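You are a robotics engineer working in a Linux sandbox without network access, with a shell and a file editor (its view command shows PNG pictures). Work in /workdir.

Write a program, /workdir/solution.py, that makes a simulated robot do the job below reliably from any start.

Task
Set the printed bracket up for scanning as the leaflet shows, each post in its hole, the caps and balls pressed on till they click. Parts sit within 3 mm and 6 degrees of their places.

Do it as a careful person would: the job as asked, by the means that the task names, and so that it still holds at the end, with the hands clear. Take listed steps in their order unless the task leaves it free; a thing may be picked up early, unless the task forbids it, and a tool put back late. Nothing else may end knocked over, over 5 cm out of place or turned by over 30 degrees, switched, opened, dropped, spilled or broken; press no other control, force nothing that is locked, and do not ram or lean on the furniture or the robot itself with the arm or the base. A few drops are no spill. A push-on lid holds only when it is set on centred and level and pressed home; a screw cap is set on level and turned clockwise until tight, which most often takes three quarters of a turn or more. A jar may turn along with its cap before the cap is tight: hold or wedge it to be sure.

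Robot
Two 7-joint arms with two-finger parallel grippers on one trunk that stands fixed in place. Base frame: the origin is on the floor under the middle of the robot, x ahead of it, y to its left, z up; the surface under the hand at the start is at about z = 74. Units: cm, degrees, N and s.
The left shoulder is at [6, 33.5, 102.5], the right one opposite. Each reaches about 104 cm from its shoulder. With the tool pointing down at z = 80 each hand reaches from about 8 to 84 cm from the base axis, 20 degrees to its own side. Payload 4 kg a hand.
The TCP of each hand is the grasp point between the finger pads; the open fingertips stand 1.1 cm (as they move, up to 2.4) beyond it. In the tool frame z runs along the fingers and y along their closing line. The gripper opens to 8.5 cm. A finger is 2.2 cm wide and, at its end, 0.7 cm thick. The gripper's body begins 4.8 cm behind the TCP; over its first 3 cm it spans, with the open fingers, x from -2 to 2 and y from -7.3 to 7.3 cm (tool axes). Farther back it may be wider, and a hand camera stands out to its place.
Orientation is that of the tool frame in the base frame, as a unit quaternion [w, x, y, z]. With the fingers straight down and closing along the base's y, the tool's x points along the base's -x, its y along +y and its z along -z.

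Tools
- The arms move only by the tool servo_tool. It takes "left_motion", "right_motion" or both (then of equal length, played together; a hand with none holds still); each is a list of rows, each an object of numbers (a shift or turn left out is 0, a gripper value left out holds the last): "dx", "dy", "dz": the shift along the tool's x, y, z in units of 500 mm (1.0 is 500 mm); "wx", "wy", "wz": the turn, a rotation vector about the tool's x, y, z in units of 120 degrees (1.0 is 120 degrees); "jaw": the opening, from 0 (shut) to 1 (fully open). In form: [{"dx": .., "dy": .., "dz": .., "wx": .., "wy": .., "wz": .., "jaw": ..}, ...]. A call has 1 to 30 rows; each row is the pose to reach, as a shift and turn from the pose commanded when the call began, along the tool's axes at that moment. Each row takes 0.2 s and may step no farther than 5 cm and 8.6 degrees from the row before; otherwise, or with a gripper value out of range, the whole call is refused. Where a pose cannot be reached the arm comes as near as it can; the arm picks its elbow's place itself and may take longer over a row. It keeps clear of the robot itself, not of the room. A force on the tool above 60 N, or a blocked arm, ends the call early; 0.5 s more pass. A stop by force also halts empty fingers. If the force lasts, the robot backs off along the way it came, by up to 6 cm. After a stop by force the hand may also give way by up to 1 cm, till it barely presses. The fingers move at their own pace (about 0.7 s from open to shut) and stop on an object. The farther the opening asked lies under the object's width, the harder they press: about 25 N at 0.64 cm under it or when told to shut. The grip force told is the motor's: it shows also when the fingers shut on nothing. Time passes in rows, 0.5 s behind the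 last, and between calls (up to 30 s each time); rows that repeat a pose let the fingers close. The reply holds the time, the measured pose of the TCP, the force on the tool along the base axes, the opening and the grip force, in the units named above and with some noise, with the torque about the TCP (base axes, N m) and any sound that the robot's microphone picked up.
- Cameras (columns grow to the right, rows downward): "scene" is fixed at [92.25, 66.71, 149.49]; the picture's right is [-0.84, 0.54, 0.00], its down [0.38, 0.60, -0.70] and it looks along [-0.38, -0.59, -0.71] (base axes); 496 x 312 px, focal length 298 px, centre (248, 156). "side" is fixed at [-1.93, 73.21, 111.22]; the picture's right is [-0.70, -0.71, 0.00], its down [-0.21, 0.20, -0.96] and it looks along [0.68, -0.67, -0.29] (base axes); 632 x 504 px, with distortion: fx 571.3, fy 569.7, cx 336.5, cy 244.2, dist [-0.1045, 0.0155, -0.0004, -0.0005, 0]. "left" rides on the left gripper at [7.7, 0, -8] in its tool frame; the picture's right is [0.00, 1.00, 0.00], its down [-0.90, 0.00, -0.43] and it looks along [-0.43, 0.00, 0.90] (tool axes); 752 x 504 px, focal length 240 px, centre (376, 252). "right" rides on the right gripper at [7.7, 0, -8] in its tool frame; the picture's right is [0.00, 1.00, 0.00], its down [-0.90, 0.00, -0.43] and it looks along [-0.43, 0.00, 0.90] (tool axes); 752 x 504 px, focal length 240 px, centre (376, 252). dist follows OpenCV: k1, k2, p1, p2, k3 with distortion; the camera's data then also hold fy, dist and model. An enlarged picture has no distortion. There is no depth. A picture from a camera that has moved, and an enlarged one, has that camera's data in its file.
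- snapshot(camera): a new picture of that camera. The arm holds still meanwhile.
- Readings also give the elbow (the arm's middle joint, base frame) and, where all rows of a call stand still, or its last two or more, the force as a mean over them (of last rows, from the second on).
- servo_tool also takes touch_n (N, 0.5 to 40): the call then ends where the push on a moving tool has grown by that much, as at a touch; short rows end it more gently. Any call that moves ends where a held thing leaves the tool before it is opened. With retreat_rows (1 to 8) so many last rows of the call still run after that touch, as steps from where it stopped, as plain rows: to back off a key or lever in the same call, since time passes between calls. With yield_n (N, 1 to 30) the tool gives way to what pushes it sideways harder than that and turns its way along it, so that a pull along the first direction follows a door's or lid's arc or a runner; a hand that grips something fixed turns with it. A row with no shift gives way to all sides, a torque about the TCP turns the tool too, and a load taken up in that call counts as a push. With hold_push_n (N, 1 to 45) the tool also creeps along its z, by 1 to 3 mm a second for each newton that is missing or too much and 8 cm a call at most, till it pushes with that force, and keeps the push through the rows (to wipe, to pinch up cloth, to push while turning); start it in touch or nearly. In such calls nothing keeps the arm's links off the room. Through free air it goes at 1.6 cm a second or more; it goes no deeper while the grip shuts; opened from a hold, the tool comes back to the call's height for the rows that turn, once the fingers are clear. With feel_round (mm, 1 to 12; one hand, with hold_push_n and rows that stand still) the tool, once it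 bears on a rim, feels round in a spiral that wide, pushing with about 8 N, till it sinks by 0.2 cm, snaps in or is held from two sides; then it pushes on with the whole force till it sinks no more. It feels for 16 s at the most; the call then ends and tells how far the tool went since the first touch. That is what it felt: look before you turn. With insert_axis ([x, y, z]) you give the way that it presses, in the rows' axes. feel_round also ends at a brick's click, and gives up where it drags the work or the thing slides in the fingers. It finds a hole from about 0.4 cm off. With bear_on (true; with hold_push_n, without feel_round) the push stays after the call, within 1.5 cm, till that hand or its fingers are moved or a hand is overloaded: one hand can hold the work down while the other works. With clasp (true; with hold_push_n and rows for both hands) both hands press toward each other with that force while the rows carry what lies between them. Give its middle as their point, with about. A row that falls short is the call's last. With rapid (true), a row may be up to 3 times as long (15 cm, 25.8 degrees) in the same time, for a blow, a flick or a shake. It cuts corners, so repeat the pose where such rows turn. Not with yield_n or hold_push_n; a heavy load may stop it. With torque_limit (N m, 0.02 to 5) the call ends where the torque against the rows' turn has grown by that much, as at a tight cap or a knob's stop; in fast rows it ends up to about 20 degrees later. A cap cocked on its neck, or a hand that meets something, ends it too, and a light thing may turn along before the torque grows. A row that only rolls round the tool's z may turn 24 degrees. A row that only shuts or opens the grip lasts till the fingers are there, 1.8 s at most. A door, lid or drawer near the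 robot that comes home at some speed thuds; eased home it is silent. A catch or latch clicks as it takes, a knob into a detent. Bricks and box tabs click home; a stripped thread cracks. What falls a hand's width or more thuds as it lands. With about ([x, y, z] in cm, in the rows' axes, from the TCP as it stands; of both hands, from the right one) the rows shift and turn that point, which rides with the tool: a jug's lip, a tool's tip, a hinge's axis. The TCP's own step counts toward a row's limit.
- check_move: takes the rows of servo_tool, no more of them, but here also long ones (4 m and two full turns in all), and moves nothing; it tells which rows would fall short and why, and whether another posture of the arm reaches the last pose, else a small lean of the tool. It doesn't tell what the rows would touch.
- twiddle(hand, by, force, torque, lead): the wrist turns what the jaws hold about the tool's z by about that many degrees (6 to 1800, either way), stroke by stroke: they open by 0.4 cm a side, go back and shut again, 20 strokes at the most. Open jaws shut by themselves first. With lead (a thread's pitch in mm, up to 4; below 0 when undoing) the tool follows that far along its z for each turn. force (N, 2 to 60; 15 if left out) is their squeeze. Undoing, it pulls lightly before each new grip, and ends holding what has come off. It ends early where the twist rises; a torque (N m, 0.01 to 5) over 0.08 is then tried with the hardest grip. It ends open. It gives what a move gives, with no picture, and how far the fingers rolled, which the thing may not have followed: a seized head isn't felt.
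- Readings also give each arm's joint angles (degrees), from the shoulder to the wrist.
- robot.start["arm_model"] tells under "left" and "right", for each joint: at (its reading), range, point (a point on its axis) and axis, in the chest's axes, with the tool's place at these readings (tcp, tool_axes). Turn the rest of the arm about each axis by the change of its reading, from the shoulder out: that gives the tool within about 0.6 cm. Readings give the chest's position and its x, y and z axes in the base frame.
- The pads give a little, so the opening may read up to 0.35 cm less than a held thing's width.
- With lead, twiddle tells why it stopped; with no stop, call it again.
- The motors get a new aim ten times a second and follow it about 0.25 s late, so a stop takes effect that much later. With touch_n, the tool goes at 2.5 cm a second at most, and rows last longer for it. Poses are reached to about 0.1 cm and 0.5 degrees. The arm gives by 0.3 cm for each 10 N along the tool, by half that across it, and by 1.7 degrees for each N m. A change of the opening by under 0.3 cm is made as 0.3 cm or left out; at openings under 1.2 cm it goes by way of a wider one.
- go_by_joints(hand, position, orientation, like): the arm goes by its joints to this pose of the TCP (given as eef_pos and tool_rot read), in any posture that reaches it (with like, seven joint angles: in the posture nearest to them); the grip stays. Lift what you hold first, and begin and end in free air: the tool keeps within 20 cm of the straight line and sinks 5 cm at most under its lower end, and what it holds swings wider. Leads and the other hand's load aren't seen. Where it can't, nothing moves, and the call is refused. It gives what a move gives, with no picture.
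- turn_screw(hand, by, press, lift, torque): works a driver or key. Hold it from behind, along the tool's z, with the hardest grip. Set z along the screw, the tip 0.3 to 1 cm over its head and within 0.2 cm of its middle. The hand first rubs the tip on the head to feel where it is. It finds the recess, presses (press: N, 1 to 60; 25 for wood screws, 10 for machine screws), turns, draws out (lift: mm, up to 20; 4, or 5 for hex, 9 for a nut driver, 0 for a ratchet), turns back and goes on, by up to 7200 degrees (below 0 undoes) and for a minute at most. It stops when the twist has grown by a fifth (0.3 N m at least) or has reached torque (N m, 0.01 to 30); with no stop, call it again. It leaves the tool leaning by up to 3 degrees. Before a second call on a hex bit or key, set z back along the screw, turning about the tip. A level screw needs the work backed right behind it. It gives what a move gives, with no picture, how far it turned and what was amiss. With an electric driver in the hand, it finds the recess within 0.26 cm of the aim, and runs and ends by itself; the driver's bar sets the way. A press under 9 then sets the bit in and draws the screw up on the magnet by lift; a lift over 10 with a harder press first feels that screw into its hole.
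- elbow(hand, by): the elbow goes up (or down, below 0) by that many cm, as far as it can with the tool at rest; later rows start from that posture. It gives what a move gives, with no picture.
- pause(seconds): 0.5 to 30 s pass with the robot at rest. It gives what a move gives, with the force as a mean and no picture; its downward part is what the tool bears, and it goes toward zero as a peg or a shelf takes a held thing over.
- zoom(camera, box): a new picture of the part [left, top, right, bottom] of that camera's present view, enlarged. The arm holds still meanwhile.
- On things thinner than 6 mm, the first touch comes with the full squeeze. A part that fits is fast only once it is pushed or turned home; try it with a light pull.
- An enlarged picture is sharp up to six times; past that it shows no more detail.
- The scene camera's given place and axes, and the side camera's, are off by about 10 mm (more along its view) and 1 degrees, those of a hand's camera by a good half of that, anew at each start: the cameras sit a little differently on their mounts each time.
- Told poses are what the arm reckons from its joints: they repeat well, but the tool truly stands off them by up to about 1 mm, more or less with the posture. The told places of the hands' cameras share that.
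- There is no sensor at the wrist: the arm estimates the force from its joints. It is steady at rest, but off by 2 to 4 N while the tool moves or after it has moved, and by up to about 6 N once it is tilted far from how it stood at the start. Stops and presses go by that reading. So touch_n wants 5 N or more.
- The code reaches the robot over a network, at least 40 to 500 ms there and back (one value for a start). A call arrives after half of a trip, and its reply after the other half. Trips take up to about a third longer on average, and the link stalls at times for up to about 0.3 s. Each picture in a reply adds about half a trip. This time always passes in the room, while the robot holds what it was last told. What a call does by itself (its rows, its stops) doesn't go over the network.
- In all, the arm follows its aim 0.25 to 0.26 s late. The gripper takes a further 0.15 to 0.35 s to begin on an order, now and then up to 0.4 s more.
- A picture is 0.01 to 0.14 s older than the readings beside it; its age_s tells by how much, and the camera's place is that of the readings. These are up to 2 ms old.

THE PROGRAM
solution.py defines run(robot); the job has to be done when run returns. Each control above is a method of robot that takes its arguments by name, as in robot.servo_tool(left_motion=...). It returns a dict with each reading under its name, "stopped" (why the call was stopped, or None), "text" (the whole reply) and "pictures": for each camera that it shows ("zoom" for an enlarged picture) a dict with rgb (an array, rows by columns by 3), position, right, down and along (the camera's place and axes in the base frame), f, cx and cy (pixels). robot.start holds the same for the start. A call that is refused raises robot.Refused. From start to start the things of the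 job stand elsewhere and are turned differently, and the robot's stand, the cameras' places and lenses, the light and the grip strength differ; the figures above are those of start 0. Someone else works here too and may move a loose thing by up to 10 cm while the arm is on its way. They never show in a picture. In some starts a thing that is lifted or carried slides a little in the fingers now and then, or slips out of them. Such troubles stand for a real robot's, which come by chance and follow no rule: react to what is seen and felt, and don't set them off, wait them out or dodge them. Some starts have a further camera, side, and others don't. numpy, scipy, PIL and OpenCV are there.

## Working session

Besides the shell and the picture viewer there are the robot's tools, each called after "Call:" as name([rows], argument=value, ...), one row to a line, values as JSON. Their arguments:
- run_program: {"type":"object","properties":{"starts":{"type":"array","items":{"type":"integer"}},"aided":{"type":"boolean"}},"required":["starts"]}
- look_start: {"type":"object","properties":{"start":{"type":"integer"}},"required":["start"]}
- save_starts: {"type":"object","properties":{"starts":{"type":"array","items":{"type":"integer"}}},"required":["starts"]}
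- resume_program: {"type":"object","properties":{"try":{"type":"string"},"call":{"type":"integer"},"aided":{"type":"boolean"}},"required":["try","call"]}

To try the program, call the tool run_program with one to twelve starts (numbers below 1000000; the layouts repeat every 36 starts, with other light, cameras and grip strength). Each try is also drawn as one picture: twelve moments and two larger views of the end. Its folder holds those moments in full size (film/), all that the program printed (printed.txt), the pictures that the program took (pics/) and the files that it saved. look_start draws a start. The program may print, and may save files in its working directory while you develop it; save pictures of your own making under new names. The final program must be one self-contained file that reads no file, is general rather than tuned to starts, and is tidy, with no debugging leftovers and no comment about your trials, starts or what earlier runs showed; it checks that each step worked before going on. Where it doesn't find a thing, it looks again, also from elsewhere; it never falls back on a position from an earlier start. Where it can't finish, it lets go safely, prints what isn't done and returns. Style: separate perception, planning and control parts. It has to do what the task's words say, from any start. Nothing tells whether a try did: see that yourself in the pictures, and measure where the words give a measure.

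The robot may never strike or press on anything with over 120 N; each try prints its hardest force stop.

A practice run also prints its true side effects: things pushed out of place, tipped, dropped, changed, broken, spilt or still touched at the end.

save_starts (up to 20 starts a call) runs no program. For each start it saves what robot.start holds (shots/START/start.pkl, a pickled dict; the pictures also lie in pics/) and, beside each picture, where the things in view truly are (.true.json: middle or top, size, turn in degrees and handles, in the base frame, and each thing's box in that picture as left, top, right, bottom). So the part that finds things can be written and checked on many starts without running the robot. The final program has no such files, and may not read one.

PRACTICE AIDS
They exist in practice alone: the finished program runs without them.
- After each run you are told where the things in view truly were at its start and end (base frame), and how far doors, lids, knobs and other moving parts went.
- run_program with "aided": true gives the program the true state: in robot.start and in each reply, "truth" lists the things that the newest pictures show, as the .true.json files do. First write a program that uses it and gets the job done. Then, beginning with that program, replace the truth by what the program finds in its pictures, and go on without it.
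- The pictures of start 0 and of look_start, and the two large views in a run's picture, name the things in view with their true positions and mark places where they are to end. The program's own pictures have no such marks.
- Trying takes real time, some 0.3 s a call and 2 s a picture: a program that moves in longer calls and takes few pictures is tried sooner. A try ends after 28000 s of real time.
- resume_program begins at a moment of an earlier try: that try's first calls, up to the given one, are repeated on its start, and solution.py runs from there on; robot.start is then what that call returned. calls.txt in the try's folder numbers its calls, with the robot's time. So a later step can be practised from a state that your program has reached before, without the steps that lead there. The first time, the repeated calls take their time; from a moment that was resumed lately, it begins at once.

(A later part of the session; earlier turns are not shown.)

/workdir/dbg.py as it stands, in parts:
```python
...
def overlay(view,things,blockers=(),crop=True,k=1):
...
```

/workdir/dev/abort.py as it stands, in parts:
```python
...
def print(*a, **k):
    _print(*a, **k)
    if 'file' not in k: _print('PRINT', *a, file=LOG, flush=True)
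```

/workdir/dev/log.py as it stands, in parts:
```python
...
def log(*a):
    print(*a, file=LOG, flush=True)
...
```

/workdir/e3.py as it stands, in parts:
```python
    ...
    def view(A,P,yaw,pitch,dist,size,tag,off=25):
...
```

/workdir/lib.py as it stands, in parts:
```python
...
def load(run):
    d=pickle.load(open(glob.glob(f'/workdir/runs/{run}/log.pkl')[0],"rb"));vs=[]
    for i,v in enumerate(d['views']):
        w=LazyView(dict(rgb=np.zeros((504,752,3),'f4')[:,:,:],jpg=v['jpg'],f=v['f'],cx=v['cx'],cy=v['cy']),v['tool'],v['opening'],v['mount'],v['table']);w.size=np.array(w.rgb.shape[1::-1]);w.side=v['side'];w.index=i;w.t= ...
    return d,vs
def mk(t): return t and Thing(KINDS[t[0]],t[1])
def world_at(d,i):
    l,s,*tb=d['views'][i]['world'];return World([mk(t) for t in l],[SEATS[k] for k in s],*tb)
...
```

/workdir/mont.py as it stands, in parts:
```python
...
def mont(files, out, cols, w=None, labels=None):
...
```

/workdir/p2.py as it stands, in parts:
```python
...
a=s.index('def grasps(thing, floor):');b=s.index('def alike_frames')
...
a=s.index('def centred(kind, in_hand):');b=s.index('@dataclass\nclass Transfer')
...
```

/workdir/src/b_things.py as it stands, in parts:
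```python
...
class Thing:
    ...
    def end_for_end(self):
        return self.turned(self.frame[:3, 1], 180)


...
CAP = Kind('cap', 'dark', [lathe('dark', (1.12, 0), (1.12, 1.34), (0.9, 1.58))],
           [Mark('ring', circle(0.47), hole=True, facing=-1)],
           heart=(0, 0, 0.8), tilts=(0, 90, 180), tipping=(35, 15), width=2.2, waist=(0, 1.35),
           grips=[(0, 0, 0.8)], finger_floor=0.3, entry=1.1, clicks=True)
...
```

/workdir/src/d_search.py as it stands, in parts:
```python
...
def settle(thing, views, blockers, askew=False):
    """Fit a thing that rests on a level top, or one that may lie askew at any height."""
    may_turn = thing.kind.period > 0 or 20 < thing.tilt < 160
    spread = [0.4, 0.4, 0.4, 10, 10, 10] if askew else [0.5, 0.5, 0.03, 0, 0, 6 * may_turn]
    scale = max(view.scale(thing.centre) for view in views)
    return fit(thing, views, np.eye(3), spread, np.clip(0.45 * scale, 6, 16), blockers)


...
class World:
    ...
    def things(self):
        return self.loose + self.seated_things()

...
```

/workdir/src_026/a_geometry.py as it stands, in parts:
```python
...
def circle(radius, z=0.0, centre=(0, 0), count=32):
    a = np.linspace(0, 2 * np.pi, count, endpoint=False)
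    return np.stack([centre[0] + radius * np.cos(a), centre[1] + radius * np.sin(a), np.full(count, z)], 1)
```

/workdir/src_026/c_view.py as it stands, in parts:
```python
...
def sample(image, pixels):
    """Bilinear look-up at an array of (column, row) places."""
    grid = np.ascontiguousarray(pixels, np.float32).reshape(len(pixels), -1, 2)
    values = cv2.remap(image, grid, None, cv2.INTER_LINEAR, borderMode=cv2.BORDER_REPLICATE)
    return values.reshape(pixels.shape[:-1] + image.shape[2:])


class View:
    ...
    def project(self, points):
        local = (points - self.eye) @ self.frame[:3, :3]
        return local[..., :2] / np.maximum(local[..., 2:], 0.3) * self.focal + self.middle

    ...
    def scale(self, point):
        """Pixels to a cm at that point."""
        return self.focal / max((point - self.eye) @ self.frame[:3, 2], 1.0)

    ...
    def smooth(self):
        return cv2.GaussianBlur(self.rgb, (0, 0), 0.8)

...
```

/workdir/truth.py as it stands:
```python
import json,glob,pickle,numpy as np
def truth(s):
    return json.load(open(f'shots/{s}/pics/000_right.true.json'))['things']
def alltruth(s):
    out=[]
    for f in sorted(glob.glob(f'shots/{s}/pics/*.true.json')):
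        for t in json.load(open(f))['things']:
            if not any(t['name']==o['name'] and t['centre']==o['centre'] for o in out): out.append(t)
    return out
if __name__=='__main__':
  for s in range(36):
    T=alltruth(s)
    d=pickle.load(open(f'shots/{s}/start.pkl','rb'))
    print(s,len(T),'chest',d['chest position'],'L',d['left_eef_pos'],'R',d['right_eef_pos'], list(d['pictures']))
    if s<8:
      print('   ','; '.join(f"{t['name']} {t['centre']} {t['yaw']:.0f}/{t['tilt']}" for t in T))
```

```bash
cd /workdir && for r in 032_start50 032_start58; do echo == $r; grep -n -E "FLIPPED|STUDY cap|SEAT (7|8)" runs/$r/log.txt | head -40; done; echo; grep -c FLIPPED runs/02[0-6]*/log.txt; grep -h -B1 -A1 FLIPPED runs/02[0-8]*/log.txt | cut -c1-150 | head -90
```

```text
== 032_start50
621:SEAT 7 cap #0 real 1710
636:SEAT 7 cap #1 real 1740
650:  STUDY cap [58.6  -2.76 76.88] 0 -> [(array([58.59, -2.77, 76.9 ]), 0)] 0.70
679:SEAT 8 cap #0 real 1852
696:SEAT 8 cap #1 real 1895
711:  STUDY cap [70.4  -7.11 77.19] 90 -> [(array([62.46, -8.05, 76.85]), 180)] 0.38
717:SEAT 8 cap #2 real 2053
732:  STUDY cap [ 71.07 -11.97  77.19] 90 -> [(array([ 71.16, -11.95,  77.2 ]), 90)] 0.49
738:SEAT 8 cap #3 real 2192
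756:  STUDY cap [ 71.86 -13.91  77.19] 90 -> [(array([ 71.71, -13.69,  76.85]), 180)] 0.58
762:SEAT 8 cap #4 real 2322
807:SEAT 8 cap #5 real 2469
824:  STUDY cap [ 72.49 -13.8   76.89] 0 -> [(array([ 72.47, -13.69,  76.76]), 176)] 0.77
828:  FLIPPED [np.float64(0.5920398009950248), np.float64(0.7588652482269503)]
855:SEAT 8 cap #6 real 2747
871:SEAT 8 cap #7 real 2829
== 032_start58
209:  FLIPPED [np.float64(0.7316258351893095), np.float64(0.8808988764044943)]
521:SEAT 7 cap #0 real 1370
538:SEAT 7 cap #1 real 1405
552:  STUDY cap [62.28 12.34 74.8 ] 0 -> [(array([62.24, 12.06, 74.76]), 180)] 0.83
560:  STUDY cap [42.26 19.72 74.8 ] 0 -> [(array([42.2 , 19.59, 74.84]), 0)] 0.88
591:SEAT 8 cap #0 real 1574
595:  FLIPPED [np.float64(0.555), np.float64(0.75177304964539)]
614:SEAT 8 cap #1 real 1648
628:  STUDY cap [49.51  0.3  76.82] 0 -> [(array([49.46,  0.21, 76.8 ]), 180)] 0.72
633:  FLIPPED [np.float64(0.5223880597014925), np.float64(0.7676056338028169)]
661:SEAT 8 cap #2 real 1827
695:SEAT 8 cap #3 real 1978
711:SEAT 8 cap #4 real 2075
727:SEAT 8 cap #5 real 2154
744:  STUDY cap [49.28  0.22 76.85] 0 -> [(array([49.35,  0.25, 77.08]), 4)] 0.70
770:SEAT 8 cap #6 real 2314
786:SEAT 8 cap #7 real 2393

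runs/020_start27/log.txt:0
runs/020_start28/log.txt:0
runs/020_start30/log.txt:0
runs/020_start31/log.txt:0
runs/020_start32/log.txt:0
runs/020_start33/log.txt:0
runs/021_start101/log.txt:0
runs/021_start114/log.txt:0
runs/021_start117/log.txt:0
runs/021_start118/log.txt:0
runs/021_start34/log.txt:1
runs/021_start35/log.txt:0
runs/022_start119/log.txt:0
runs/022_start120/log.txt:0
runs/022_start121/log.txt:0
runs/022_start122/log.txt:0
runs/022_start142/log.txt:0
runs/022_start151/log.txt:0
runs/026_start123/log.txt:0
runs/026_start124/log.txt:0
runs/026_start125/log.txt:0
runs/026_start126/log.txt:0
runs/026_start127/log.txt:0
runs/026_start128/log.txt:0
  view 56 l f1308
  FLIPPED [np.float64(0.7703349282296651), np.float64(0.8670588235294118)]
  refind rest post [47.04 -9.21 75.14] [-0.03  0.    0.  ] rot[  0.44 180.     0.  ] merit0.81/0.80
--
  view 97 r f1072
  FLIPPED [np.float64(0.47), np.float64(0.8537735849056604)]
  refind clamp post [ 24.06 -35.6   74.89] [ 0.23 -0.18  0.01] rot[ -86.48 -157.86   -0.  ] merit0.61/0.62
--
  view 65 r f1277
  FLIPPED [np.float64(0.6747663551401869), np.float64(0.8363286264441592)]
  refind rest post [38.02 -0.01 75.1 ] [0.05 0.06 0.  ] rot[155.29  91.03  -0.  ] merit0.78/0.78
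--
  view 45 l f1181
  FLIPPED [np.float64(0.792772444946358), np.float64(0.8975244674726539)]
  refind rest post [38.07 18.11 75.1 ] [-0.15  0.01 -0.02] rot[-179.74    9.61    0.  ] merit0.76/0.77
--
  view 58 l f1176
  FLIPPED [np.float64(0.7311586051743533), np.float64(0.8471741637831605)]
  refind rest post [38.02 17.99 75.1 ] [0.01 0.04 0.01] rot[156.51 -88.91  -0.  ] merit0.73/0.73
--
  view 72 l f1183
  FLIPPED [np.float64(0.7781512605042017), np.float64(0.9232987312572088)]
  refind rest post [39.33 18.08 75.1 ] [-0.08 -0.04 -0.  ] rot[-179.89    6.38    0.  ] merit0.76/0.76
--
  view 43 l f1046
  FLIPPED [np.float64(0.3649917172832689), np.float64(0.5672043010752689)]
  refind rest post [82.16 11.64 74.8 ] [0.07 0.03 0.11] rot[-88.86 155.88 -13.95] merit0.35/0.35
--
  view 45 l f1325
  FLIPPED [np.float64(0.6446280991735536), np.float64(0.7716781035558327)]
  refind rest post [82.23 11.68 74.91] [-0.4  -0.19 -0.  ] rot[  88.75 -155.93   13.95] merit0.28/0.74
--
  view 41 r f1412
  FLIPPED [np.float64(0.7322097378277153), np.float64(0.7750159337157425)]
  refind rest post [44.7  10.22 75.1 ] [-0.08  0.14 -0.01] rot[ -94.06 -153.47    0.  ] merit0.81/0.81
--
  view 54 l f1300
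  FLIPPED [np.float64(0.6249999999999999), np.float64(0.7738402061855669)]
  refind rest post [43.97  9.02 75.1 ] [-0.12  0.19 -0.  ] rot[179.77  -9.18   0.  ] merit0.76/0.75
```

```bash
cd /workdir && cat dbg.py; cat src/e_plan.py | sed -n 1,480p
```

```text
from PIL import Image
from mont import mont
def overlay(view,things,blockers=(),crop=True,k=1):
    im=cv2.resize((255*(view.rgb/255)**.8).astype('u1'),None,fx=k,fy=k,interpolation=cv2.INTER_CUBIC);allp=[]
    for t in things:
        e=visible_edges(t,view,[b for b in [*blockers,*view.hand] if b is not t],spacing=5)
        if not len(e.points): continue
        px=view.project(apply(t.frame,e.points));g,w=match_edges(view,e,t.frame,2)
        ok=(w>.3)&(np.abs(g-(px*e.normals).sum(1))<1.3);allp.append(px)
        for p,o in zip(px,ok): cv2.circle(im,tuple(np.round(((p+.5)*k-.5)*16).astype(int)),14,(0,255,0) if o else (255,0,255),-1,cv2.LINE_AA,4)
    if crop and allp:
        p=np.concatenate(allp)*k;a=np.maximum(p.min(0)-25,0).astype(int);b=(p.max(0)+25).astype(int);im=im[a[1]:b[1],a[0]:b[0]]
    return Image.fromarray(np.ascontiguousarray(im))


# =============================================================================
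# Planning
# =============================================================================

class Kinematics:
    """One arm's joints, solved with the third joint (the elbow's swing) held still."""

    def __init__(self, model, chest):
        self.at = np.array(model['at'], float)
        self.limits = np.array(model['range'], float)
        self.points = apply(chest, model['point'])
        self.axes = unit(np.array(model['axis']) @ chest[:3, :3].T)
        self.tool = chest @ pose(model['tcp'], Rotation.from_matrix(np.array(model['tool_axes']).T).as_matrix())
        self.shoulder = self.points[1]
        self.wrist_in_tool = apply(inverse(self.tool), self.points[5])
        roll, bend = turn(self.axes[4], -self.at[4]), turn(self.axes[5], -self.at[5])
        self.straight_wrist = roll @ bend @ turn(self.axes[6], -self.at[6]) @ self.tool[:3, :3]
        hinge = roll @ self.axes[5]
        self.wrist_basis = np.stack([np.cross(hinge, self.axes[4]), hinge, self.axes[4]], 1)
        self.last_sign = np.sign(roll @ bend @ self.axes[6] @ self.axes[4])

    def _upper_arm(self, q):
        """The forearm's turn, the wrist's place, and how that place moves with the joints 1, 2 and 4."""
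        rotation, point = np.tile(np.eye(3), (len(q), 1, 1)), np.tile(self.points[0], (len(q), 1))
        points, axes = [], []
        for j, following in enumerate((1, 2, 3, 5)):
            points.append(point)
            axes.append(rotation @ self.axes[j])
            rotation = rotation @ turn(self.axes[j], q[:, j] - self.at[j])
            point = point + rotation @ (self.points[following] - self.points[j])
        return rotation, point, np.cross(axes, point - np.array(points))[[0, 1, 3]].transpose(1, 0, 2)

    def solve(self, tools, swing_angle):
        """Joint angles for an array of tool poses, and each one's margin to the limits in degrees."""
        tools = np.reshape(tools, (-1, 4, 4))
        goal = tools[:, :3, :3] @ self.wrist_in_tool + tools[:, :3, 3]
        q = np.tile([0.0, 45.0, swing_angle, 60.0, 0, 0, 0], (len(goal), 1))
        for _ in range(10):
            _, wrist, slopes = self._upper_arm(q)
            damped = slopes @ np.swapaxes(slopes, 1, 2) + np.eye(3)
            step = np.linalg.solve(damped, slopes @ (goal - wrist)[..., None])[..., 0]
            q[:, [0, 1, 3]] += np.clip(np.degrees(step), -25, 25)
            q[:, 3] = np.maximum(q[:, 3], self.limits[3, 0])
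        rotation, wrist, _ = self._upper_arm(q)
        m = np.swapaxes(rotation, 1, 2) @ tools[:, :3, :3] @ self.straight_wrist.T
        m = self.wrist_basis.T @ m @ self.wrist_basis
        q[:, 4] = np.degrees(np.arctan2(m[:, 1, 2], m[:, 0, 2]))
        q[:, 5] = np.degrees(np.arccos(np.clip(m[:, 2, 2], -1, 1)))
        q[:, 6] = self.last_sign * np.degrees(np.arctan2(m[:, 2, 1], -m[:, 2, 0]))
        margin = np.minimum(q - self.limits[:, 0], self.limits[:, 1] - q).min(1)
        margin = np.minimum(margin, q[:, 5] - 10)
        return q, np.where(np.linalg.norm(goal - wrist, axis=1) < 0.2, margin, -99.0)

    def drawn_in(self, tool, reach=67.0):
        """The pose, moved level toward the shoulder until the wrist is within easy reach."""
        wrist = apply(tool, self.wrist_in_tool) - self.shoulder
        excess = np.linalg.norm(wrist[:2]) - np.sqrt(reach ** 2 - wrist[2] ** 2)
        return shifted(tool, -unit(wrist * [1, 1, 0]) * max(excess, 0))


YAWS = np.arange(0, 360, 30)
PITCHES = (0, 10, -10, 20, -20, 30, -30, 38, -38, 45, -45, 52, -52)
EASINGS = np.array([(x, 0, z) for x in (0, -0.5, 0.5) for z in (0, -0.4, -0.75)])   # for grasps in a tight place
CAMERA = np.array([7.7, 0, -8])   # in the tool's frame
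HAND_BOUNDS = np.array([(15.0, -72.0, TABLE_Z + 0.1), (100.0, 74.0, 200.0)])
RELEASE_SPARE = 0.9   # how much wider than a part the fingers open to let it go
SHOVE = 3.1           # how far the fingertips go to move a part out of a tight place
AWKWARD = 6.0         # the cost of a transfer above which a stopover is tried
HIGH = 102.0          # a height of the TCP that is clear of everything
SWEEP = np.array([0, 1.5, 3, 5.5, 9])[:, None] * Z   # the places checked on the way down to a pose


def hand_boxes(opening):
    """The hand as boxes; its body is given more room than the fingers."""
    links = 5.1 + 0.25 * opening
    return np.concatenate([finger_boxes(opening), [[(-2.2, -links, -5), (2.2, links, -3)]],
                           BODY_BOXES + np.array([-0.5, 0.5])[:, None]])


def box_corners(boxes):
    return np.where(np.indices((2, 2, 2)).reshape(3, -1).T, boxes[:, None, 1], boxes[:, None, 0]).reshape(-1, 3)


def clearance(tools, boxes, points, enough=2.0):
    """How near the boxes come to the points at any of these poses; 0 if they leave the room over the table."""
    corners, least = box_corners(boxes), enough
    low, high = corners.min(0) - enough, corners.max(0) + enough
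    for tool in tools:
        placed = apply(tool, corners)
        if np.any(placed < HAND_BOUNDS[0]) or np.any(placed > HAND_BOUNDS[1]):
            return 0.0
        local = apply(inverse(tool), points)
        local = local[np.all((local > low) & (local < high), axis=1), None]
        gaps = np.maximum(np.maximum(boxes[:, 0] - local, local - boxes[:, 1]), 0)
        least = np.linalg.norm(gaps, axis=2).min(initial=least)
    return least


def obstacle_points(things):
    return np.concatenate([np.empty((0, 3)), *(thing.skin for thing in things)])


def tip_corners(width):
    """The outer corners of the fingertips in the tool's frame."""
    return np.array([(x, side * (width / 2 + 0.7), fingertip(width)) for x in (-1.1, 1.1) for side in (-1, 1)])


def pads_round(point, width, yaws, easings):
    """Tool poses of every pitch that have the middle of the pads at the point, but for the easings."""
    axes = tool_axes(*np.meshgrid(yaws, PITCHES)).reshape(-1, 1, 3, 3)
    return (pose(point, axes) @ pose(easings - (fingertip(width) - 1.1) * Z)).reshape(-1, 4, 4)


def raised_off(floor, tools, width, away=Z):
    """The tool poses, moved away as far as it takes to keep the fingertips off the floor."""
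    return shifted(tools, np.maximum(floor + 0.28 - lowest(tools, tip_corners(width)), 0)[:, None] * away / away[2])


def count_between_pads(tools, width, points):
    local = (points - tools[:, None, :3, 3]) @ tools[:, :3, :3]
    return np.sum((np.abs(local[..., 0]) < 0.95) & (local[..., 2] < fingertip(width) - 0.15), axis=1)


def side_grasps(thing, floor):
    """Tool poses that close across a part, each with a cost; a long one may be taken with a lean about its length."""
    kind = thing.kind
    standing = abs(thing.frame[2, 2]) > 0.9
    length = thing.frame[:3, 0 if kind is STRAP else 2]
    if standing and kind is not STRAP:
        yaws, leans = np.arange(0, 360, 15), [0]
    else:
        yaws = heading(length) + np.array([0, 180])
        leans = np.array([0, 1, -1, 2, -2]) * (4.5 if standing else 11)
    grips, easings = ([*kind.grips, *kind.core[-5::-12]], EASINGS) if thing.astray else (kind.grips, EASINGS[:1])
    tools = []
    for grip in apply(thing.frame, grips):
        level = pads_round(grip, kind.width, yaws, easings)
        too_low = kind.finger_floor - lowest(inverse(thing.frame) @ level, tip_corners(kind.width) * [1, 0, 1])
        level = shifted(level, np.maximum(too_low, 0)[:, None] * thing.frame[:3, 2])
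        for lean in leans:
            leaning = pose(grip, turn(length, lean)) @ shifted(level, -grip)
            if standing and lean:
                leaning = shifted(leaning, -Z)
                tools.append(raised_off(floor - 0.15, leaning, kind.width))
            else:
                tools.append(raised_off(floor, leaning, kind.width, turn(length, lean) @ Z))
    tools = np.concatenate(tools)
    hold = firmness(tools, thing)
    return [(tool, 2 * thing.astray * (1 - share)) for tool, share in zip(tools, hold) if share > 0.2]


def firmness(tools, thing):
    """How well the pads take a part from these poses, from 0 to 1."""
    kind = thing.kind
    local = inverse(tools) @ thing.frame
    if kind is STRAP:
        tips = [lowest(inverse(local), [(x, y, fingertip(kind.width)) for x in (-1.1, 1.1)]) for y in (-1, 1)]
        return (np.abs(local[:, 1, 1]) > 0.9) * ramp(kind.length - np.maximum(*tips), 0.25, 0.7)
    if kind is BALL:
        centre = local[:, :3, :3] @ kind.heart + local[:, :3, 3]
        collar_shows = angle_between(CAMERA - centre, local[:, :3, 2]) > 40
        return collar_shows * (np.abs(centre[:, 0]) < 0.95) * ramp(fingertip(kind.width) - centre[:, 2], 0.25, 0.65)
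    return ramp(count_between_pads(tools, kind.width, apply(thing.frame, kind.core)), 0, 15)


def end_grasps(thing, floor):
    """Tool poses that close on the two ends of a fallen part that is short enough, each with a cost."""
    kind = thing.kind
    if not thing.astray or kind.period or kind.length > JAW_SPAN - 2 or abs(thing.tilt - 90) > 15:
        return []
    middle = apply(thing.frame, kind.length / 2 * Z)
    tools = pads_round(middle, kind.length, heading(thing.frame[:3, 2]) + np.array([90, 270]), EASINGS)
    tools = raised_off(floor, tools, kind.length)
    ends = apply(thing.frame, [*circle(0.2), *circle(0.2, kind.length)])
    return [(tool, 1.5) for tool in tools[count_between_pads(tools, kind.length, ends) == len(ends)]]


def tips_at(point, yaws, pitches):
    """Tool poses whose shut fingertips, or their lower edge if they are tilted, stand on the point."""
    axes = tool_axes(*np.meshgrid(yaws, pitches)).reshape(-1, 3, 3)
    contact = fingertip(0) * Z - np.sign(axes[:, 2, :1].round(3)) * X
    return pose(point - (axes @ contact[..., None])[..., 0], axes)


def tips_on_top(thing):
    """Tool poses whose shut fingertips press on a part just hard enough to drag it along."""
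    skin, tools = thing.skin, []
    for point in apply(thing.frame, [thing.kind.heart, *thing.kind.core[-5::-35]]):
        under = skin[np.linalg.norm((skin - point)[:, :2], axis=1) < 1.0]
        tools.append(tips_at((*point[:2], under[:, 2].max(initial=point[2]) - 0.45), YAWS, PITCHES[:9]))
    return np.concatenate(tools)


def tips_behind(thing, ahead, share):
    """Tool poses whose shut fingertips stand behind a part, that share of its height up, and their cost."""
    skin = thing.skin
    height = skin[:, 2].min() + share * np.ptp(skin[:, 2])
    upper = skin[skin[:, 2] > height]
    behind = (upper.mean(0) - upper) @ ahead
    axes = tool_axes(*np.meshgrid(heading(ahead) + np.arange(0, 360, 90), PITCHES)).reshape(-1, 3, 3)
    tips = tip_corners(0) @ np.swapaxes(axes, 1, 2)
    gap = behind.max() + np.ptp(tips @ ahead, axis=1)[:, None] / 2 + 0.6
    tools = pose(upper.mean(0) - tips.mean(1) - gap * ahead, axes)
    return shifted(tools, (height - lowest(tools, tip_corners(0)))[:, None] * Z), 0.4 * np.ptp(behind) + 4 * share


def ways_out(thing, points):
    """Level directions in which a part might be moved into the open, each with how much hinders that."""
    skin = thing.skin
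    walls = KDTree(points[points[:, 2] > skin[:, 2].min() + 0.4])
    roofs = KDTree(points[points[:, 2] > skin[:, 2].max(), :2])
    for ahead in circle(1, count=24):
        room = np.mean([min(walls.query(skin + distance * ahead)[0].min(), 2) for distance in (0.5, 1.5, 2.5)])
        sky = min(roofs.query((skin + 2.5 * ahead)[:, :2])[0].mean(), 5)
        outward = ahead[0] * ramp(thing.centre[0], 70, 80)
        yield ahead, 3 * (2 - room) + 1.5 * (5 - sky) + 4 * (outward + 1)


def alike_frames(kind, frame):
    """The frames in which a part stands just as it does in this one."""
    return frame @ pose(rotation=turn(Z, np.arange(0, 360, kind.period or 15)))


def resting_frames(kind, tilt, spot):
    """Frames of a part that rests at that tilt on a spot, turned every way."""
    return pose(spot, turn(Z, YAWS)) @ kind.resting(tilt)


def sits_on(seat, thing, plate):
    """Whether no corner of the part is far from where the seat would have it."""
    due = nearest_alike(seat.kind, seat.frame(plate), thing.frame)
    off = np.linalg.norm(apply(thing.frame, seat.kind.corners) - apply(due, seat.kind.corners), axis=1)
    return off.max() < 0.5 and thing.tilt < 7


def follow_thing(tool, thing, before):
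    """The tool pose that stands to the thing as this one stood to its earlier frame."""
    return nearest_alike(thing.kind, thing.frame, before) @ inverse(before) @ tool


def centred(kind, in_hand):
    """A part's frame in the tool's once the pads have pushed it to the middle and squared it."""
    by_ends = kind.width_as_held(in_hand) != kind.width
    grip = min(apply(in_hand, [kind.length / 2 * Z] if by_ends else [*kind.grips, *kind.core]), key=np.linalg.norm)
    if by_ends or kind is STRAP:
        across = in_hand[:3, 2 if by_ends else 1]
        in_hand = pose(grip, swing(across, np.sign(across[1]) * Y)) @ shifted(in_hand, -grip)
    elif kind is not BALL:
        in_hand = pose(grip, swing(in_hand[:3, 2], in_hand[:3, 2] * [1, 0, 1])) @ shifted(in_hand, -grip)
    return shifted(in_hand, -grip[1] * Y)


@dataclass
class Transfer:
    """How one hand takes a thing to a goal, or to a stopover on the table."""
    thing: Thing
    side: str
    grasp: np.ndarray
    opening: float
    cost: float
    stopover: np.ndarray = None


class Planner:
    """Chooses hands, grasps and paths that the arms can reach without touching anything."""

    def __init__(self, readings):
        chest = pose(readings['chest position'], np.array(readings['chest axes']).T)
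        self.arms = {side: Kinematics(readings['arm_model'][side], chest) for side in SIDES}
        self.readings = readings
        self.tried = []   # the tool poses already tried for the part in work

    def staleness(self, tools):
        """Higher for poses like those already tried, so that a new try comes from another side."""
        cost = np.zeros(len(tools))
        for old in self.tried:
            angle = angle_between(tools[:, :3, 0], old[:3, 0])
            distance = np.linalg.norm((tools - old)[:, :3, 3], axis=1)
            cost += 1.5 * np.exp(-(angle / 20 + distance / 3) ** 2)
        return cost

    def pose_costs(self, side, tools, lift=8):
        """Lower for upright poses that are, also if lifted, well within the joints' ranges; infinite out of reach."""
        joints, margin = self.arms[side].solve([tools, shifted(tools, lift * Z)], 0)
        joints, margin = joints[:len(tools)], margin.reshape(2, -1).min(0)
        across = np.maximum(-SIDES[side] * tools[:, 1, 3] - 15, 0)
        roll = np.abs(joints[:, 6] - self.readings[f'{side}_joint angles'][6])
        cost = ((angle_between(tools[:, :3, 2], -Z) / 30) ** 2 + (np.maximum(35 - margin, 0) / 20) ** 2
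                + across / 8 + roll / 500)
        return np.where((margin > 8) & (across < 18), cost, np.inf)

    @staticmethod
    def crowding(tool, opening, points):
        """Lower where the hand has more room on its way straight down to the pose; infinite if it has none."""
        boxes = hand_boxes(opening)
        in_reach = points[points[:, 2] > apply(tool, box_corners(boxes))[:, 2].min() - 0.22]
        room = clearance(shifted(np.tile(tool, (len(SWEEP), 1, 1)), SWEEP), boxes, in_reach, 1.2)
        return 3 * (1.2 - room) ** 2 if room > 0.2 else np.inf

    def best_pose(self, tools, costs, opening, points):
        """The whole cost and the best one of these tool poses, or infinity and None."""
        best = (np.inf, None)
        for i in np.argsort(costs):
            if costs[i] >= best[0] - 0.1:
                break
            cost = costs[i] + self.crowding(tools[i], opening, points)
            if cost < best[0]:
                best = (cost, tools[i])
        return best

    def placing(self, side, kind, in_hand, goals, points):
        """The cost and the tool pose for bringing a part held like this to the best of the goal frames.

        Where the fingers would reach the table first, the part is let go a little over it.
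        """
        tools, opening = goals @ inverse(in_hand), kind.width_as_held(in_hand) + RELEASE_SPARE
        drop = np.clip(TABLE_Z + 0.15 - lowest(tools, tip_corners(opening)), 0, 0.7)
        costs = self.pose_costs(side, tools) + 3 * drop
        return self.best_pose(shifted(tools, drop[:, None] * Z), costs, opening, points)

    def pressing(self, seat, world, at_work):
        """The hand and the tool pose for pressing on a seated part with shut fingertips, or None."""
        tools = tips_at(apply(seat.frame(world.plate), seat.kind.length * Z), np.arange(0, 360, 15), PITCHES[:7])
        points, tilts = obstacle_points(world.things()), angle_between(tools[:, :3, 2], -Z)
        above = shifted(tools, 0.5 * Z)
        options = {side: self.best_pose(above, self.pose_costs(side, tools, 3) + tilts / 12, 0, points)
                   for side in SIDES}
        side = min(options, key=lambda side: options[side][0] + 0.7 * (side != at_work))
        return None if options[side][1] is None else (side, shifted(options[side][1], -0.5 * Z))

    def shoving(self, thing, world):
        """The hand and the two tool poses between which its shut fingertips move a part into the open, or None."""
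        points = obstacle_points(world.without(thing).things())
        on_top = tips_on_top(thing)
        on_top = on_top[[self.crowding(tool, 0, points) < np.inf for tool in on_top]]
        best = (np.inf, None)
        for ahead, hindrance in ways_out(thing, points):
            stroke = SHOVE * ahead
            swept = np.concatenate([points - share * stroke for share in (0, 0.33, 0.67, 1)])
            with_thing = np.concatenate([thing.skin, swept])
            options = [(*tips_behind(thing, ahead, share), with_thing) for share in (0.4, 0.7)] + [(on_top, 8, swept)]
            for (tools, extra, obstacles), side in product(options, SIDES):
                costs = self.pose_costs(side, tools) + self.staleness(tools) + hindrance + extra
                cost, tool = self.best_pose(tools, np.where(costs < best[0], costs, np.inf), 0, obstacles)
                if cost < best[0]:
                    best = (cost, (side, tool, shifted(tool, stroke)))
        return best[1]

    def lookout(self, side, x, y, yaw):
        """A tool pose high over a place on the table, leaning toward it if it lies beyond easy reach."""
        out = SIDES[side]
        tool = pose((np.clip(x, 38, 70), out * np.clip(out * y, -20, 50), TABLE_Z + 24), tool_axes(yaw))
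        place = self.arms[side].drawn_in(tool)[:3, 3]
        beyond = ((x, y, 0) - place) * [1, 1, 0]
        return pose(place, swing(-Z, unit(beyond) * max(np.linalg.norm(beyond) - 10, 0) - 24 * Z) @ tool[:3, :3])

    def ways_to_grip(self, thing, world):
        """The (cost, side, tool pose) of every grasp of a thing that an arm reaches, the best first."""
        floor = world.floor(thing.centre[None])[0]
        if floor > thing.centre[2]:
            floor = TABLE_Z
        grasps = side_grasps(thing, floor) + end_grasps(thing, floor)
        tools = np.array([tool for tool, _ in grasps])
        ways = [(cost + extra + 7 * abs(tool[2, 1]), side, tool) for side in SIDES if grasps
                for (tool, extra), cost in zip(grasps, self.pose_costs(side, tools) + self.staleness(tools))
                if cost < np.inf]
        return sorted(ways, key=lambda way: way[0])

    def transfer(self, thing, goals, world):
        """The best way to take a thing to one of the goal frames in one go, or None."""
        kind = thing.kind
        points = obstacle_points(world.without(thing).things())
        best, bound, placings = None, np.inf, {}
        for cost, side, tool in self.ways_to_grip(thing, world):
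            if cost >= bound - 0.1:
                break
            in_hand = centred(kind, inverse(tool) @ thing.frame)
            width = kind.width_as_held(in_hand)
            hold = (side, *in_hand[:3, 0 if kind.period else 2:].round(1).ravel())
            if hold not in placings:
                placings[hold] = self.placing(side, kind, in_hand, goals, points)[0]
            for spare, penalty in ((1.8, 0.0), (0.9, 1.0)):
                total = cost + placings[hold] + penalty
                if total < bound:
                    total += self.crowding(tool, width + spare, points)
                if total < bound:
                    best, bound = Transfer(thing, side, tool, width + spare, total), total
        return best

    @staticmethod
    def free_spots(kind, world, count):
        """So many places on the table in front of the robot with room round them, the best first."""
        spots = table_grid([(38, -42), (67, 43)], 3).reshape(-1, 3)
        room = KDTree(obstacle_points(world.things())[:, :2]).query(spots[:, :2])[0] - kind.radius
        cost = np.maximum(9 - room, 0) ** 2 + np.abs(spots[:, 1]) + 0.5 * np.abs(spots[:, 0] - 50)
        chosen = []
        for i in np.argsort(cost):
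            if room[i] > 1.5 and all(np.linalg.norm(spots[i] - spot) > 12 for spot in chosen):
                chosen.append(spots[i])
        return chosen[:count]

    def staging(self, thing, goals, world, onward_limit):
        """A transfer to a stopover on the table from which the thing can go on at less than that cost, or None."""
        kind, others = thing.kind, world.without(thing)
        points = obstacle_points(others.things())
        if all(self.crowding(tool, kind.width_as_held(inverse(tool) @ thing.frame) + 0.9, points) == np.inf
               for *_, tool in self.ways_to_grip(thing, world)):
            return None
        for spot in self.free_spots(kind, others, 4):
            for tilt, tipping in sorted(zip(kind.tilts, kind.tipping), key=lambda pair: abs(pair[0] - thing.tilt)):
                onward = np.array([way.cost if (way := self.transfer(Thing(kind, frame), goals, others)) else np.inf
                                   for frame in resting_frames(kind, tilt, spot)[:None if tilt or kind.period else 1]])
                good = np.resize((onward < min(onward.min() + 0.8, onward_limit)) | (thing.tilt > 150), len(YAWS))
                frames = [alike_frames(kind, frame) for past in {0, tipping}
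                          for frame in resting_frames(kind, tilt + past, spot)[good]]
                way = self.transfer(thing, np.concatenate(frames), world) if frames else None
                if way:
                    way.stopover = np.concatenate(frames)
                    return way
        return None

    def way_to_seat(self, seat, world):
        """The best transfer that brings a part to the seat, or to a stopover if that is much easier; else None."""
        goals = alike_frames(seat.kind, seat.frame(world.plate))
        things = world.next_to_take(seat.kind)
        direct = min(filter(None, (self.transfer(thing, goals, world) for thing in things)),
                     key=lambda way: way.cost, default=None)
        if direct and direct.cost < AWKWARD:
            return direct
        limit = direct.cost - 1.5 if direct else np.inf
        return next(filter(None, (self.staging(thing, goals, world, limit) for thing in things)), direct)

    def route(self, side, start, goal, swing_angle, boxes, points):
        """Poses up, across and down from start to goal that the arm can follow, or None."""
        arm = self.arms[side]
        depth = max(-(box_corners(boxes) @ end[2, :3]).min() for end in (start, goal))
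        least = TABLE_Z + 7 + depth if np.linalg.norm((start - goal)[:2, 3]) > 5 else 0
        for room, lift in product((1.3, 0.5), (0, 2.5, 5, 8, 12, 16, 21)):
            height = max(min(start[2, 3], goal[2, 3]), least) + lift
            first, last = (at_height(end, max(end[2, 3], height)) for end in (start, goal))
            middle = (first[:3, 3] + last[:3, 3]) / 2
            outward = (middle - arm.shoulder) * [1, 1, 0]
            inner = middle - unit(outward) * max(np.linalg.norm(outward) - 48, 0)
            leaning = [pose(inner, end[:3, :3]) for end in (first, last)]
            upright = [pose(inner, tool_axes(heading(end[:3, 1]) - 90)) for end in (first, last)]
            for stops in ([], leaning, upright):
                for winding in (0, -360, 360):
                    corners = [first, *stops, last]
                    across = np.concatenate([blend(a, b, winding * (i == len(stops) // 2))
                                             for i, (a, b) in enumerate(zip(corners, corners[1:]))])
                    joints, margin = arm.solve(np.concatenate([[first], across]), swing_angle)
                    if margin[1:].min() > min(3, margin[0]) - 0.1 > -50 and np.abs(np.diff(joints, axis=0)).max() < 45:
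                        if clearance(across, boxes, points) > room:
                            return np.concatenate([blend(start, first), across, blend(last, goal)])
                        break
        return None


def blend(start, goal, winding=0, step=3.0):
    """Poses from start to goal that ease in and out; the turn about the vertical is made by itself."""
    yaw, last_yaw = heading(start[:3, 1]), heading(goal[:3, 1])
    spin = wrap(last_yaw - yaw) + winding
    lean = turn(Z, -yaw) @ start[:3, :3]
    tip = to_rotvec(lean.T @ turn(Z, -last_yaw) @ goal[:3, :3])
    shift = goal[:3, 3] - start[:3, 3]
    count = int(max(np.linalg.norm(shift) / step, np.hypot(spin, np.linalg.norm(tip)) / 5.2)) + 1
    share = np.arange(1, count + 1) / count
    share = (share ** 2 * (3 - 2 * share))[:, None]
    return pose(start[:3, 3] + share * shift, turn(Z, yaw + spin * share[:, 0]) @ lean @ from_rotvec(share * tip))
```

```bash
cd /workdir && sed -n 824,832p runs/032_start50/log.txt | cut -c1-170; sed -n 591,597p runs/032_start58/log.txt | cut -c1-170;  sed -n 628,636p runs/032_start58/log.txt | cut -c1-170
cat > tcap.py <<'E'
exec(open('lib.py').read())
ims=[];labels=[]
for run in sys.argv[1:]:
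    d,vs=load(run)
    for e in d['events']:
        t=mk(e[2])
        if t.kind is CAP and e[0]=='refind' and e[3] and (t.tilt>150 or mk(e[3]).tilt>150):
            v=vs[e[1]]
            if v.scale(t.centre)<30: continue
            w=world_at(d,e[1]);w.loose=[x for x in w.loose if np.linalg.norm(x.centre-t.centre)>1]
            t=t if t.tilt>150 else t.end_for_end()
            o=[]
            for x in (t,t.end_for_end()):
                th,s=settle(x,[v],w.things());o.append(round(s,2))
                im=overlay(v,[th],k=2);im.thumbnail((240,240));ims.append(im);labels.append(f'{run[-2:]}:{e[1]} {th.tilt:.0f} {s:.2f}')
            print(run,e[1],int(v.scale(t.centre)),o,round(mk(e[2]).tilt),round(mk(e[3]).tilt))
mont(ims[:24],'v/a.png',6,220,labels=labels[:24])
E
python tcap.py 032_start50 032_start58 032_start51 032_start52 032_start55 028_start42 028_start45 028_start46 028_start47 028_start48 028_start49
```

```text
  STUDY cap [ 72.49 -13.8   76.89] 0 -> [(array([ 72.47, -13.69,  76.76]), 176)] 0.77
  way right cost9.0 tilt30 at[ 72.85 -15.09  78.99] open3.1 STOPOVER
    t1700 r n24  at[ 72.87 -15.11  85.92] e[ 0.02 -0.02 -0.07] r0.2 w3.08 g0.1 F[-0.6, 0.6, -1.2]
  view 216 r f1442
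  FLIPPED [np.float64(0.5920398009950248), np.float64(0.7588652482269503)]
  refind cap [ 72.47 -13.69  76.76] [ 0.01 -0.08  0.  ] rot[ -39.77 -175.53   -2.88] merit0.42/0.22
  view 217 r f240
  way right cost3.6 tilt0 at[ 72.83 -14.12  78.8 ] open4.0 
    t1716 r n12  at[ 72.86 -14.12  85.85] e[ 0.03 -0.    0.05] r0.1 w3.96 g0.0 F[1.1, 0.3, -0.2]
SEAT 8 cap #0 real 1574
  way right cost4.2 tilt45 at[61.3  12.61 76.75] open4.0 STOPOVER
    t979 r n12  at[61.24 12.58 83.84] e[-0.06 -0.03  0.09] r0.3 w4.0 g0.0 F[-0.2, -2.1, -0.7]
  view 153 r f1442
  FLIPPED [np.float64(0.555), np.float64(0.75177304964539)]
  refind cap [62.24 12.06 74.76] [ 0.08  0.02 -0.  ] rot[  0. 180.   0.] merit0.72/0.72
  view 154 r f240
  STUDY cap [49.51  0.3  76.82] 0 -> [(array([49.46,  0.21, 76.8 ]), 180)] 0.72
  way right cost4.1 tilt45 at[48.69  0.98 78.77] open4.0 STOPOVER
    t1051 l n22  at[ 37.96  51.95 102.02] e[-0.04 -0.05  0.02] r0.3 w8.53 g0.0 F[-1.7, -2.7, -1.8]
    t1056 r n23  at[48.59  1.03 85.75] e[-0.1   0.05 -0.02] r0.3 w4.0 g0.0 F[0.5, -2.3, 0.0]
  view 163 r f1442
  FLIPPED [np.float64(0.5223880597014925), np.float64(0.7676056338028169)]
  refind cap [49.46  0.21 76.8 ] [ 0.13 -0.   -0.02] rot[  0. 180.   0.] merit0.52/0.52
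  view 164 r f240
  way left cost0.9 tilt0 at[50.07  0.08 78.69] open4.0 
032_start50 216 75 [np.float64(0.58), np.float64(0.75)] 176 4
032_start58 153 74 [np.float64(0.56), np.float64(0.74)] 180 0
032_start58 163 74 [np.float64(0.53), np.float64(0.75)] 180 0
032_start51 141 90 [np.float64(0.59), np.float64(0.61)] 180 0
032_start52 173 74 [np.float64(0.65), np.float64(0.89)] 180 0
032_start52 180 73 [np.float64(0.58), np.float64(0.83)] 180 0
032_start52 189 86 [np.float64(0.56), np.float64(0.55)] 180 180
032_start52 191 96 [np.float64(0.67), np.float64(0.44)] 180 180
```

View /workdir/v/a.png

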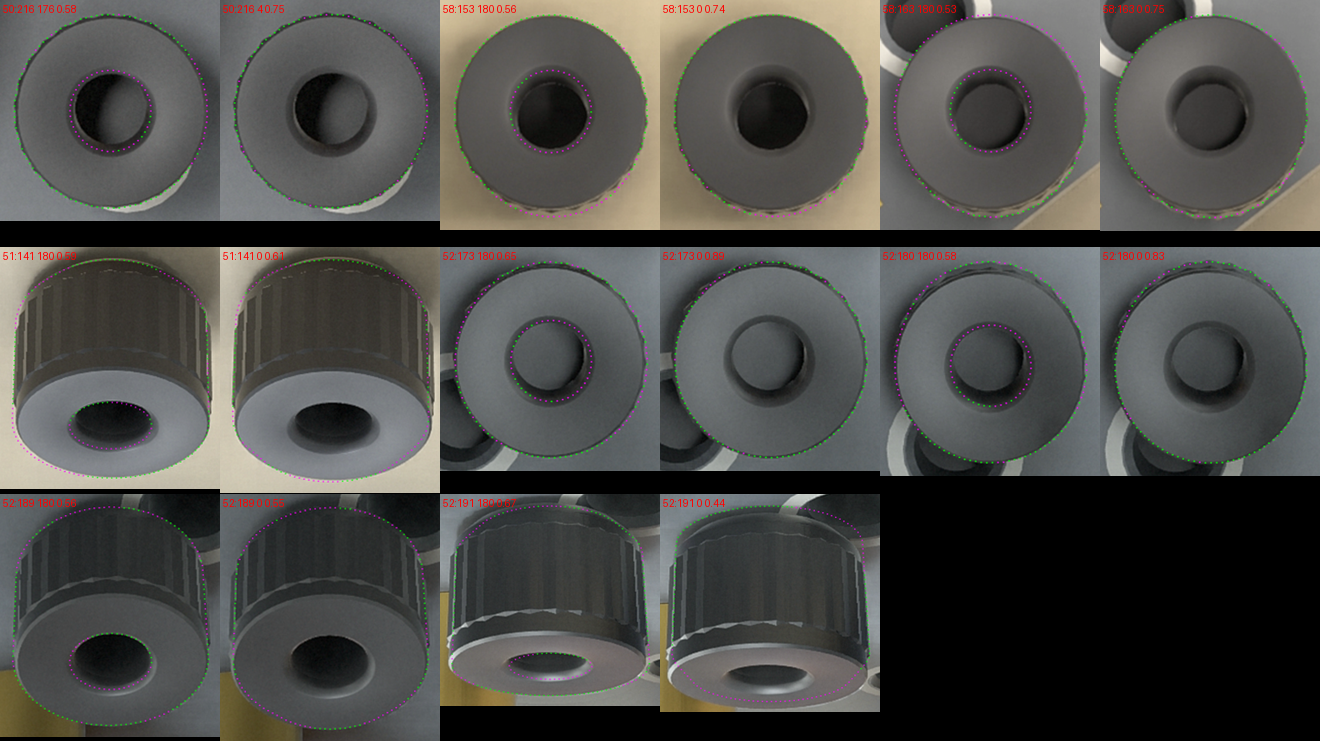

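```bash
cd /workdir && cat > tcap2.py <<'E'
exec(open('lib.py').read())
def socket(cap,view):
    top=cap.centre+Z*(CAP.length-0.8)
    radii=np.arange(0.25,0.66,0.05)
    pts=np.array([circle(r) for r in radii])+top
    l=sample(np.log(view.smooth[...,1]+6),view.project(pts))
    return np.median(np.ptp(l,axis=0))
ims=[];labels=[]
for run in sys.argv[1:]:
    d,vs=load(run);out=[]
    for e in d['events']:
        t=mk(e[3] or e[2])
        if t.kind is CAP and e[0] in('refind','study') and e[3] and abs(t.tilt-90)>70:
            v=vs[e[1]]
            if v.scale(t.centre)<30: continue
            s=socket(t,v)
            out.append(f'{e[1]}:{t.tilt:.0f}:{s:.2f}')
            im=overlay(v,[t],k=2);im.thumbnail((150,150));ims.append((s,im,f'{run[-2:]}:{e[1]} {t.tilt:.0f} {s:.2f}'))
    print(run,*out)
ims.sort(key=lambda x:-x[0])
mont([i[1] for i in ims[:54]],'v/a.png',9,150,labels=[i[2] for i in ims[:54]])
E
python tcap2.py $(cd runs; ls -d 032* 028* 026* 022* | while read r; do [ -f $r/log.pkl ] && echo $r; done)
```

```text
022_start119 61:0:0.15 63:0:0.20 69:0:0.06 71:0:0.07
022_start120 71:0:0.07 73:0:0.11 78:0:0.04 80:0:0.07
022_start121 68:0:0.11 70:0:0.11 76:0:0.06 78:0:0.07
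022_start122 61:0:0.11 63:0:0.16 69:0:0.10 71:0:0.21
022_start142 61:0:0.04 63:0:0.08 69:0:0.16 71:0:0.14
022_start151 61:0:0.05 63:0:0.15 67:0:0.09 69:0:0.17
026_start123 61:0:0.07 63:0:0.10 68:0:0.14 70:0:0.23
026_start124 61:0:0.10 63:0:0.12 67:0:0.15 69:0:0.14
026_start125 76:0:0.07 78:0:0.14 82:0:0.09 84:0:0.09
026_start126 61:0:0.11 63:0:0.12 69:0:0.15 71:0:0.23
026_start127 68:0:0.06 70:0:0.09 74:0:0.10 76:0:0.09
026_start128 61:0:0.10 63:0:0.13 67:0:0.11 69:0:0.15
028_start42 153:0:0.08 155:0:0.12 161:0:0.05 162:0:0.08 163:0:0.18 164:0:0.09 166:0:0.14 175:0:0.30 177:0:0.54 180:0:0.05 181:0:0.09 182:0:0.17 183:0:0.13 185:0:0.18
028_start45
028_start46 145:0:0.11 147:0:0.14 150:0:0.05 151:0:0.06 152:0:0.16 153:0:0.07 154:0:0.07 155:0:0.19 156:0:0.18 158:0:0.11 162:0:0.18 164:0:0.09 167:0:0.07 168:0:0.08 169:0:0.20 170:0:0.10 172:0:0.14
028_start47 175:0:0.17 177:0:0.16 180:0:0.05 181:0:0.06 182:0:0.09 183:0:0.18 185:0:0.15 190:0:0.05 192:0:0.07 195:0:0.06 196:0:0.07 197:0:0.16 198:0:0.08 200:0:0.12
028_start48 145:0:0.09 147:0:0.11 157:0:0.06 159:0:0.11 164:0:0.05 166:0:0.07 169:0:0.08 170:0:0.14 171:0:0.16 174:0:0.08 175:0:0.14 176:0:0.18 179:0:0.09 180:0:0.13 181:0:0.17 184:0:0.09 185:0:0.12 186:0:0.15 189:0:0.08 190:0:0.13 191:0:0.16 194:0:0.08 195:0:0.14 196:0:0.16 199:0:0.08 200:0:0.13 201:0:0.18
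028_start49 145:0:0.07 147:0:0.09 150:0:0.04 151:0:0.09 152:0:0.16 153:0:0.08 155:0:0.07 159:0:0.08 161:0:0.10 164:0:0.04 165:0:0.08 166:0:0.07 167:0:0.06 169:0:0.08
032_start50 161:0:0.09 163:0:0.13 166:0:0.06 167:0:0.09 168:0:0.17 169:0:0.12 171:0:0.11 176:0:0.09 178:0:0.14 181:180:0.08 182:180:0.04 183:180:0.07 194:180:1.39 195:180:1.61 196:180:1.34 205:0:1.40 207:0:1.57 213:176:1.39 214:176:1.64 215:176:1.23 216:4:1.24 218:4:1.40 220:4:1.23
032_start51 124:0:0.13 126:0:0.09 129:180:1.16 130:180:1.40 131:180:1.83 132:0:0.04 133:0:0.03 134:0:0.04 135:0:0.16 137:0:0.28 141:0:0.70 143:0:1.92 145:0:1.34 156:0:0.16 158:0:0.29 164:0:0.07 166:0:0.15
032_start52 133:0:0.17 135:0:0.10 138:0:0.03 139:0:0.04 140:0:0.05 141:0:0.16 143:0:0.18 151:0:0.19 152:0:0.09 153:0:0.52 170:180:1.42 171:180:1.31 172:180:2.03 173:0:1.05 175:0:1.42 177:0:0.26 180:0:1.14 182:0:1.26 184:0:0.05 186:180:1.45 187:180:1.28 188:180:1.96 189:180:1.43 191:180:1.12 197:0:0.07 199:0:0.09
032_start55 130:0:0.13 132:0:0.11 135:0:0.10 136:0:0.08 137:0:0.16 138:0:0.05 140:0:0.09 145:0:0.12 147:0:0.16 150:0:0.08 151:0:0.10 152:0:0.16 153:0:0.15 155:0:0.12
032_start58 135:0:0.08 137:0:0.11 140:180:1.22 141:180:1.44 142:180:1.79 143:0:0.09 144:0:0.09 145:0:0.13 146:0:0.08 148:0:0.16 153:0:1.52 155:0:2.03 157:0:1.40 160:180:1.46 161:180:1.38 162:180:2.07 163:0:1.13 165:0:2.03 167:0:1.25 173:0:2.01 175:0:1.62 189:4:1.18 190:4:1.13 191:4:1.98 192:4:1.35 194:4:1.08
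032_start59 150:0:0.19 152:0:0.10 155:5:0.03 156:5:0.03 157:5:0.06 158:5:0.19 160:5:0.11
```

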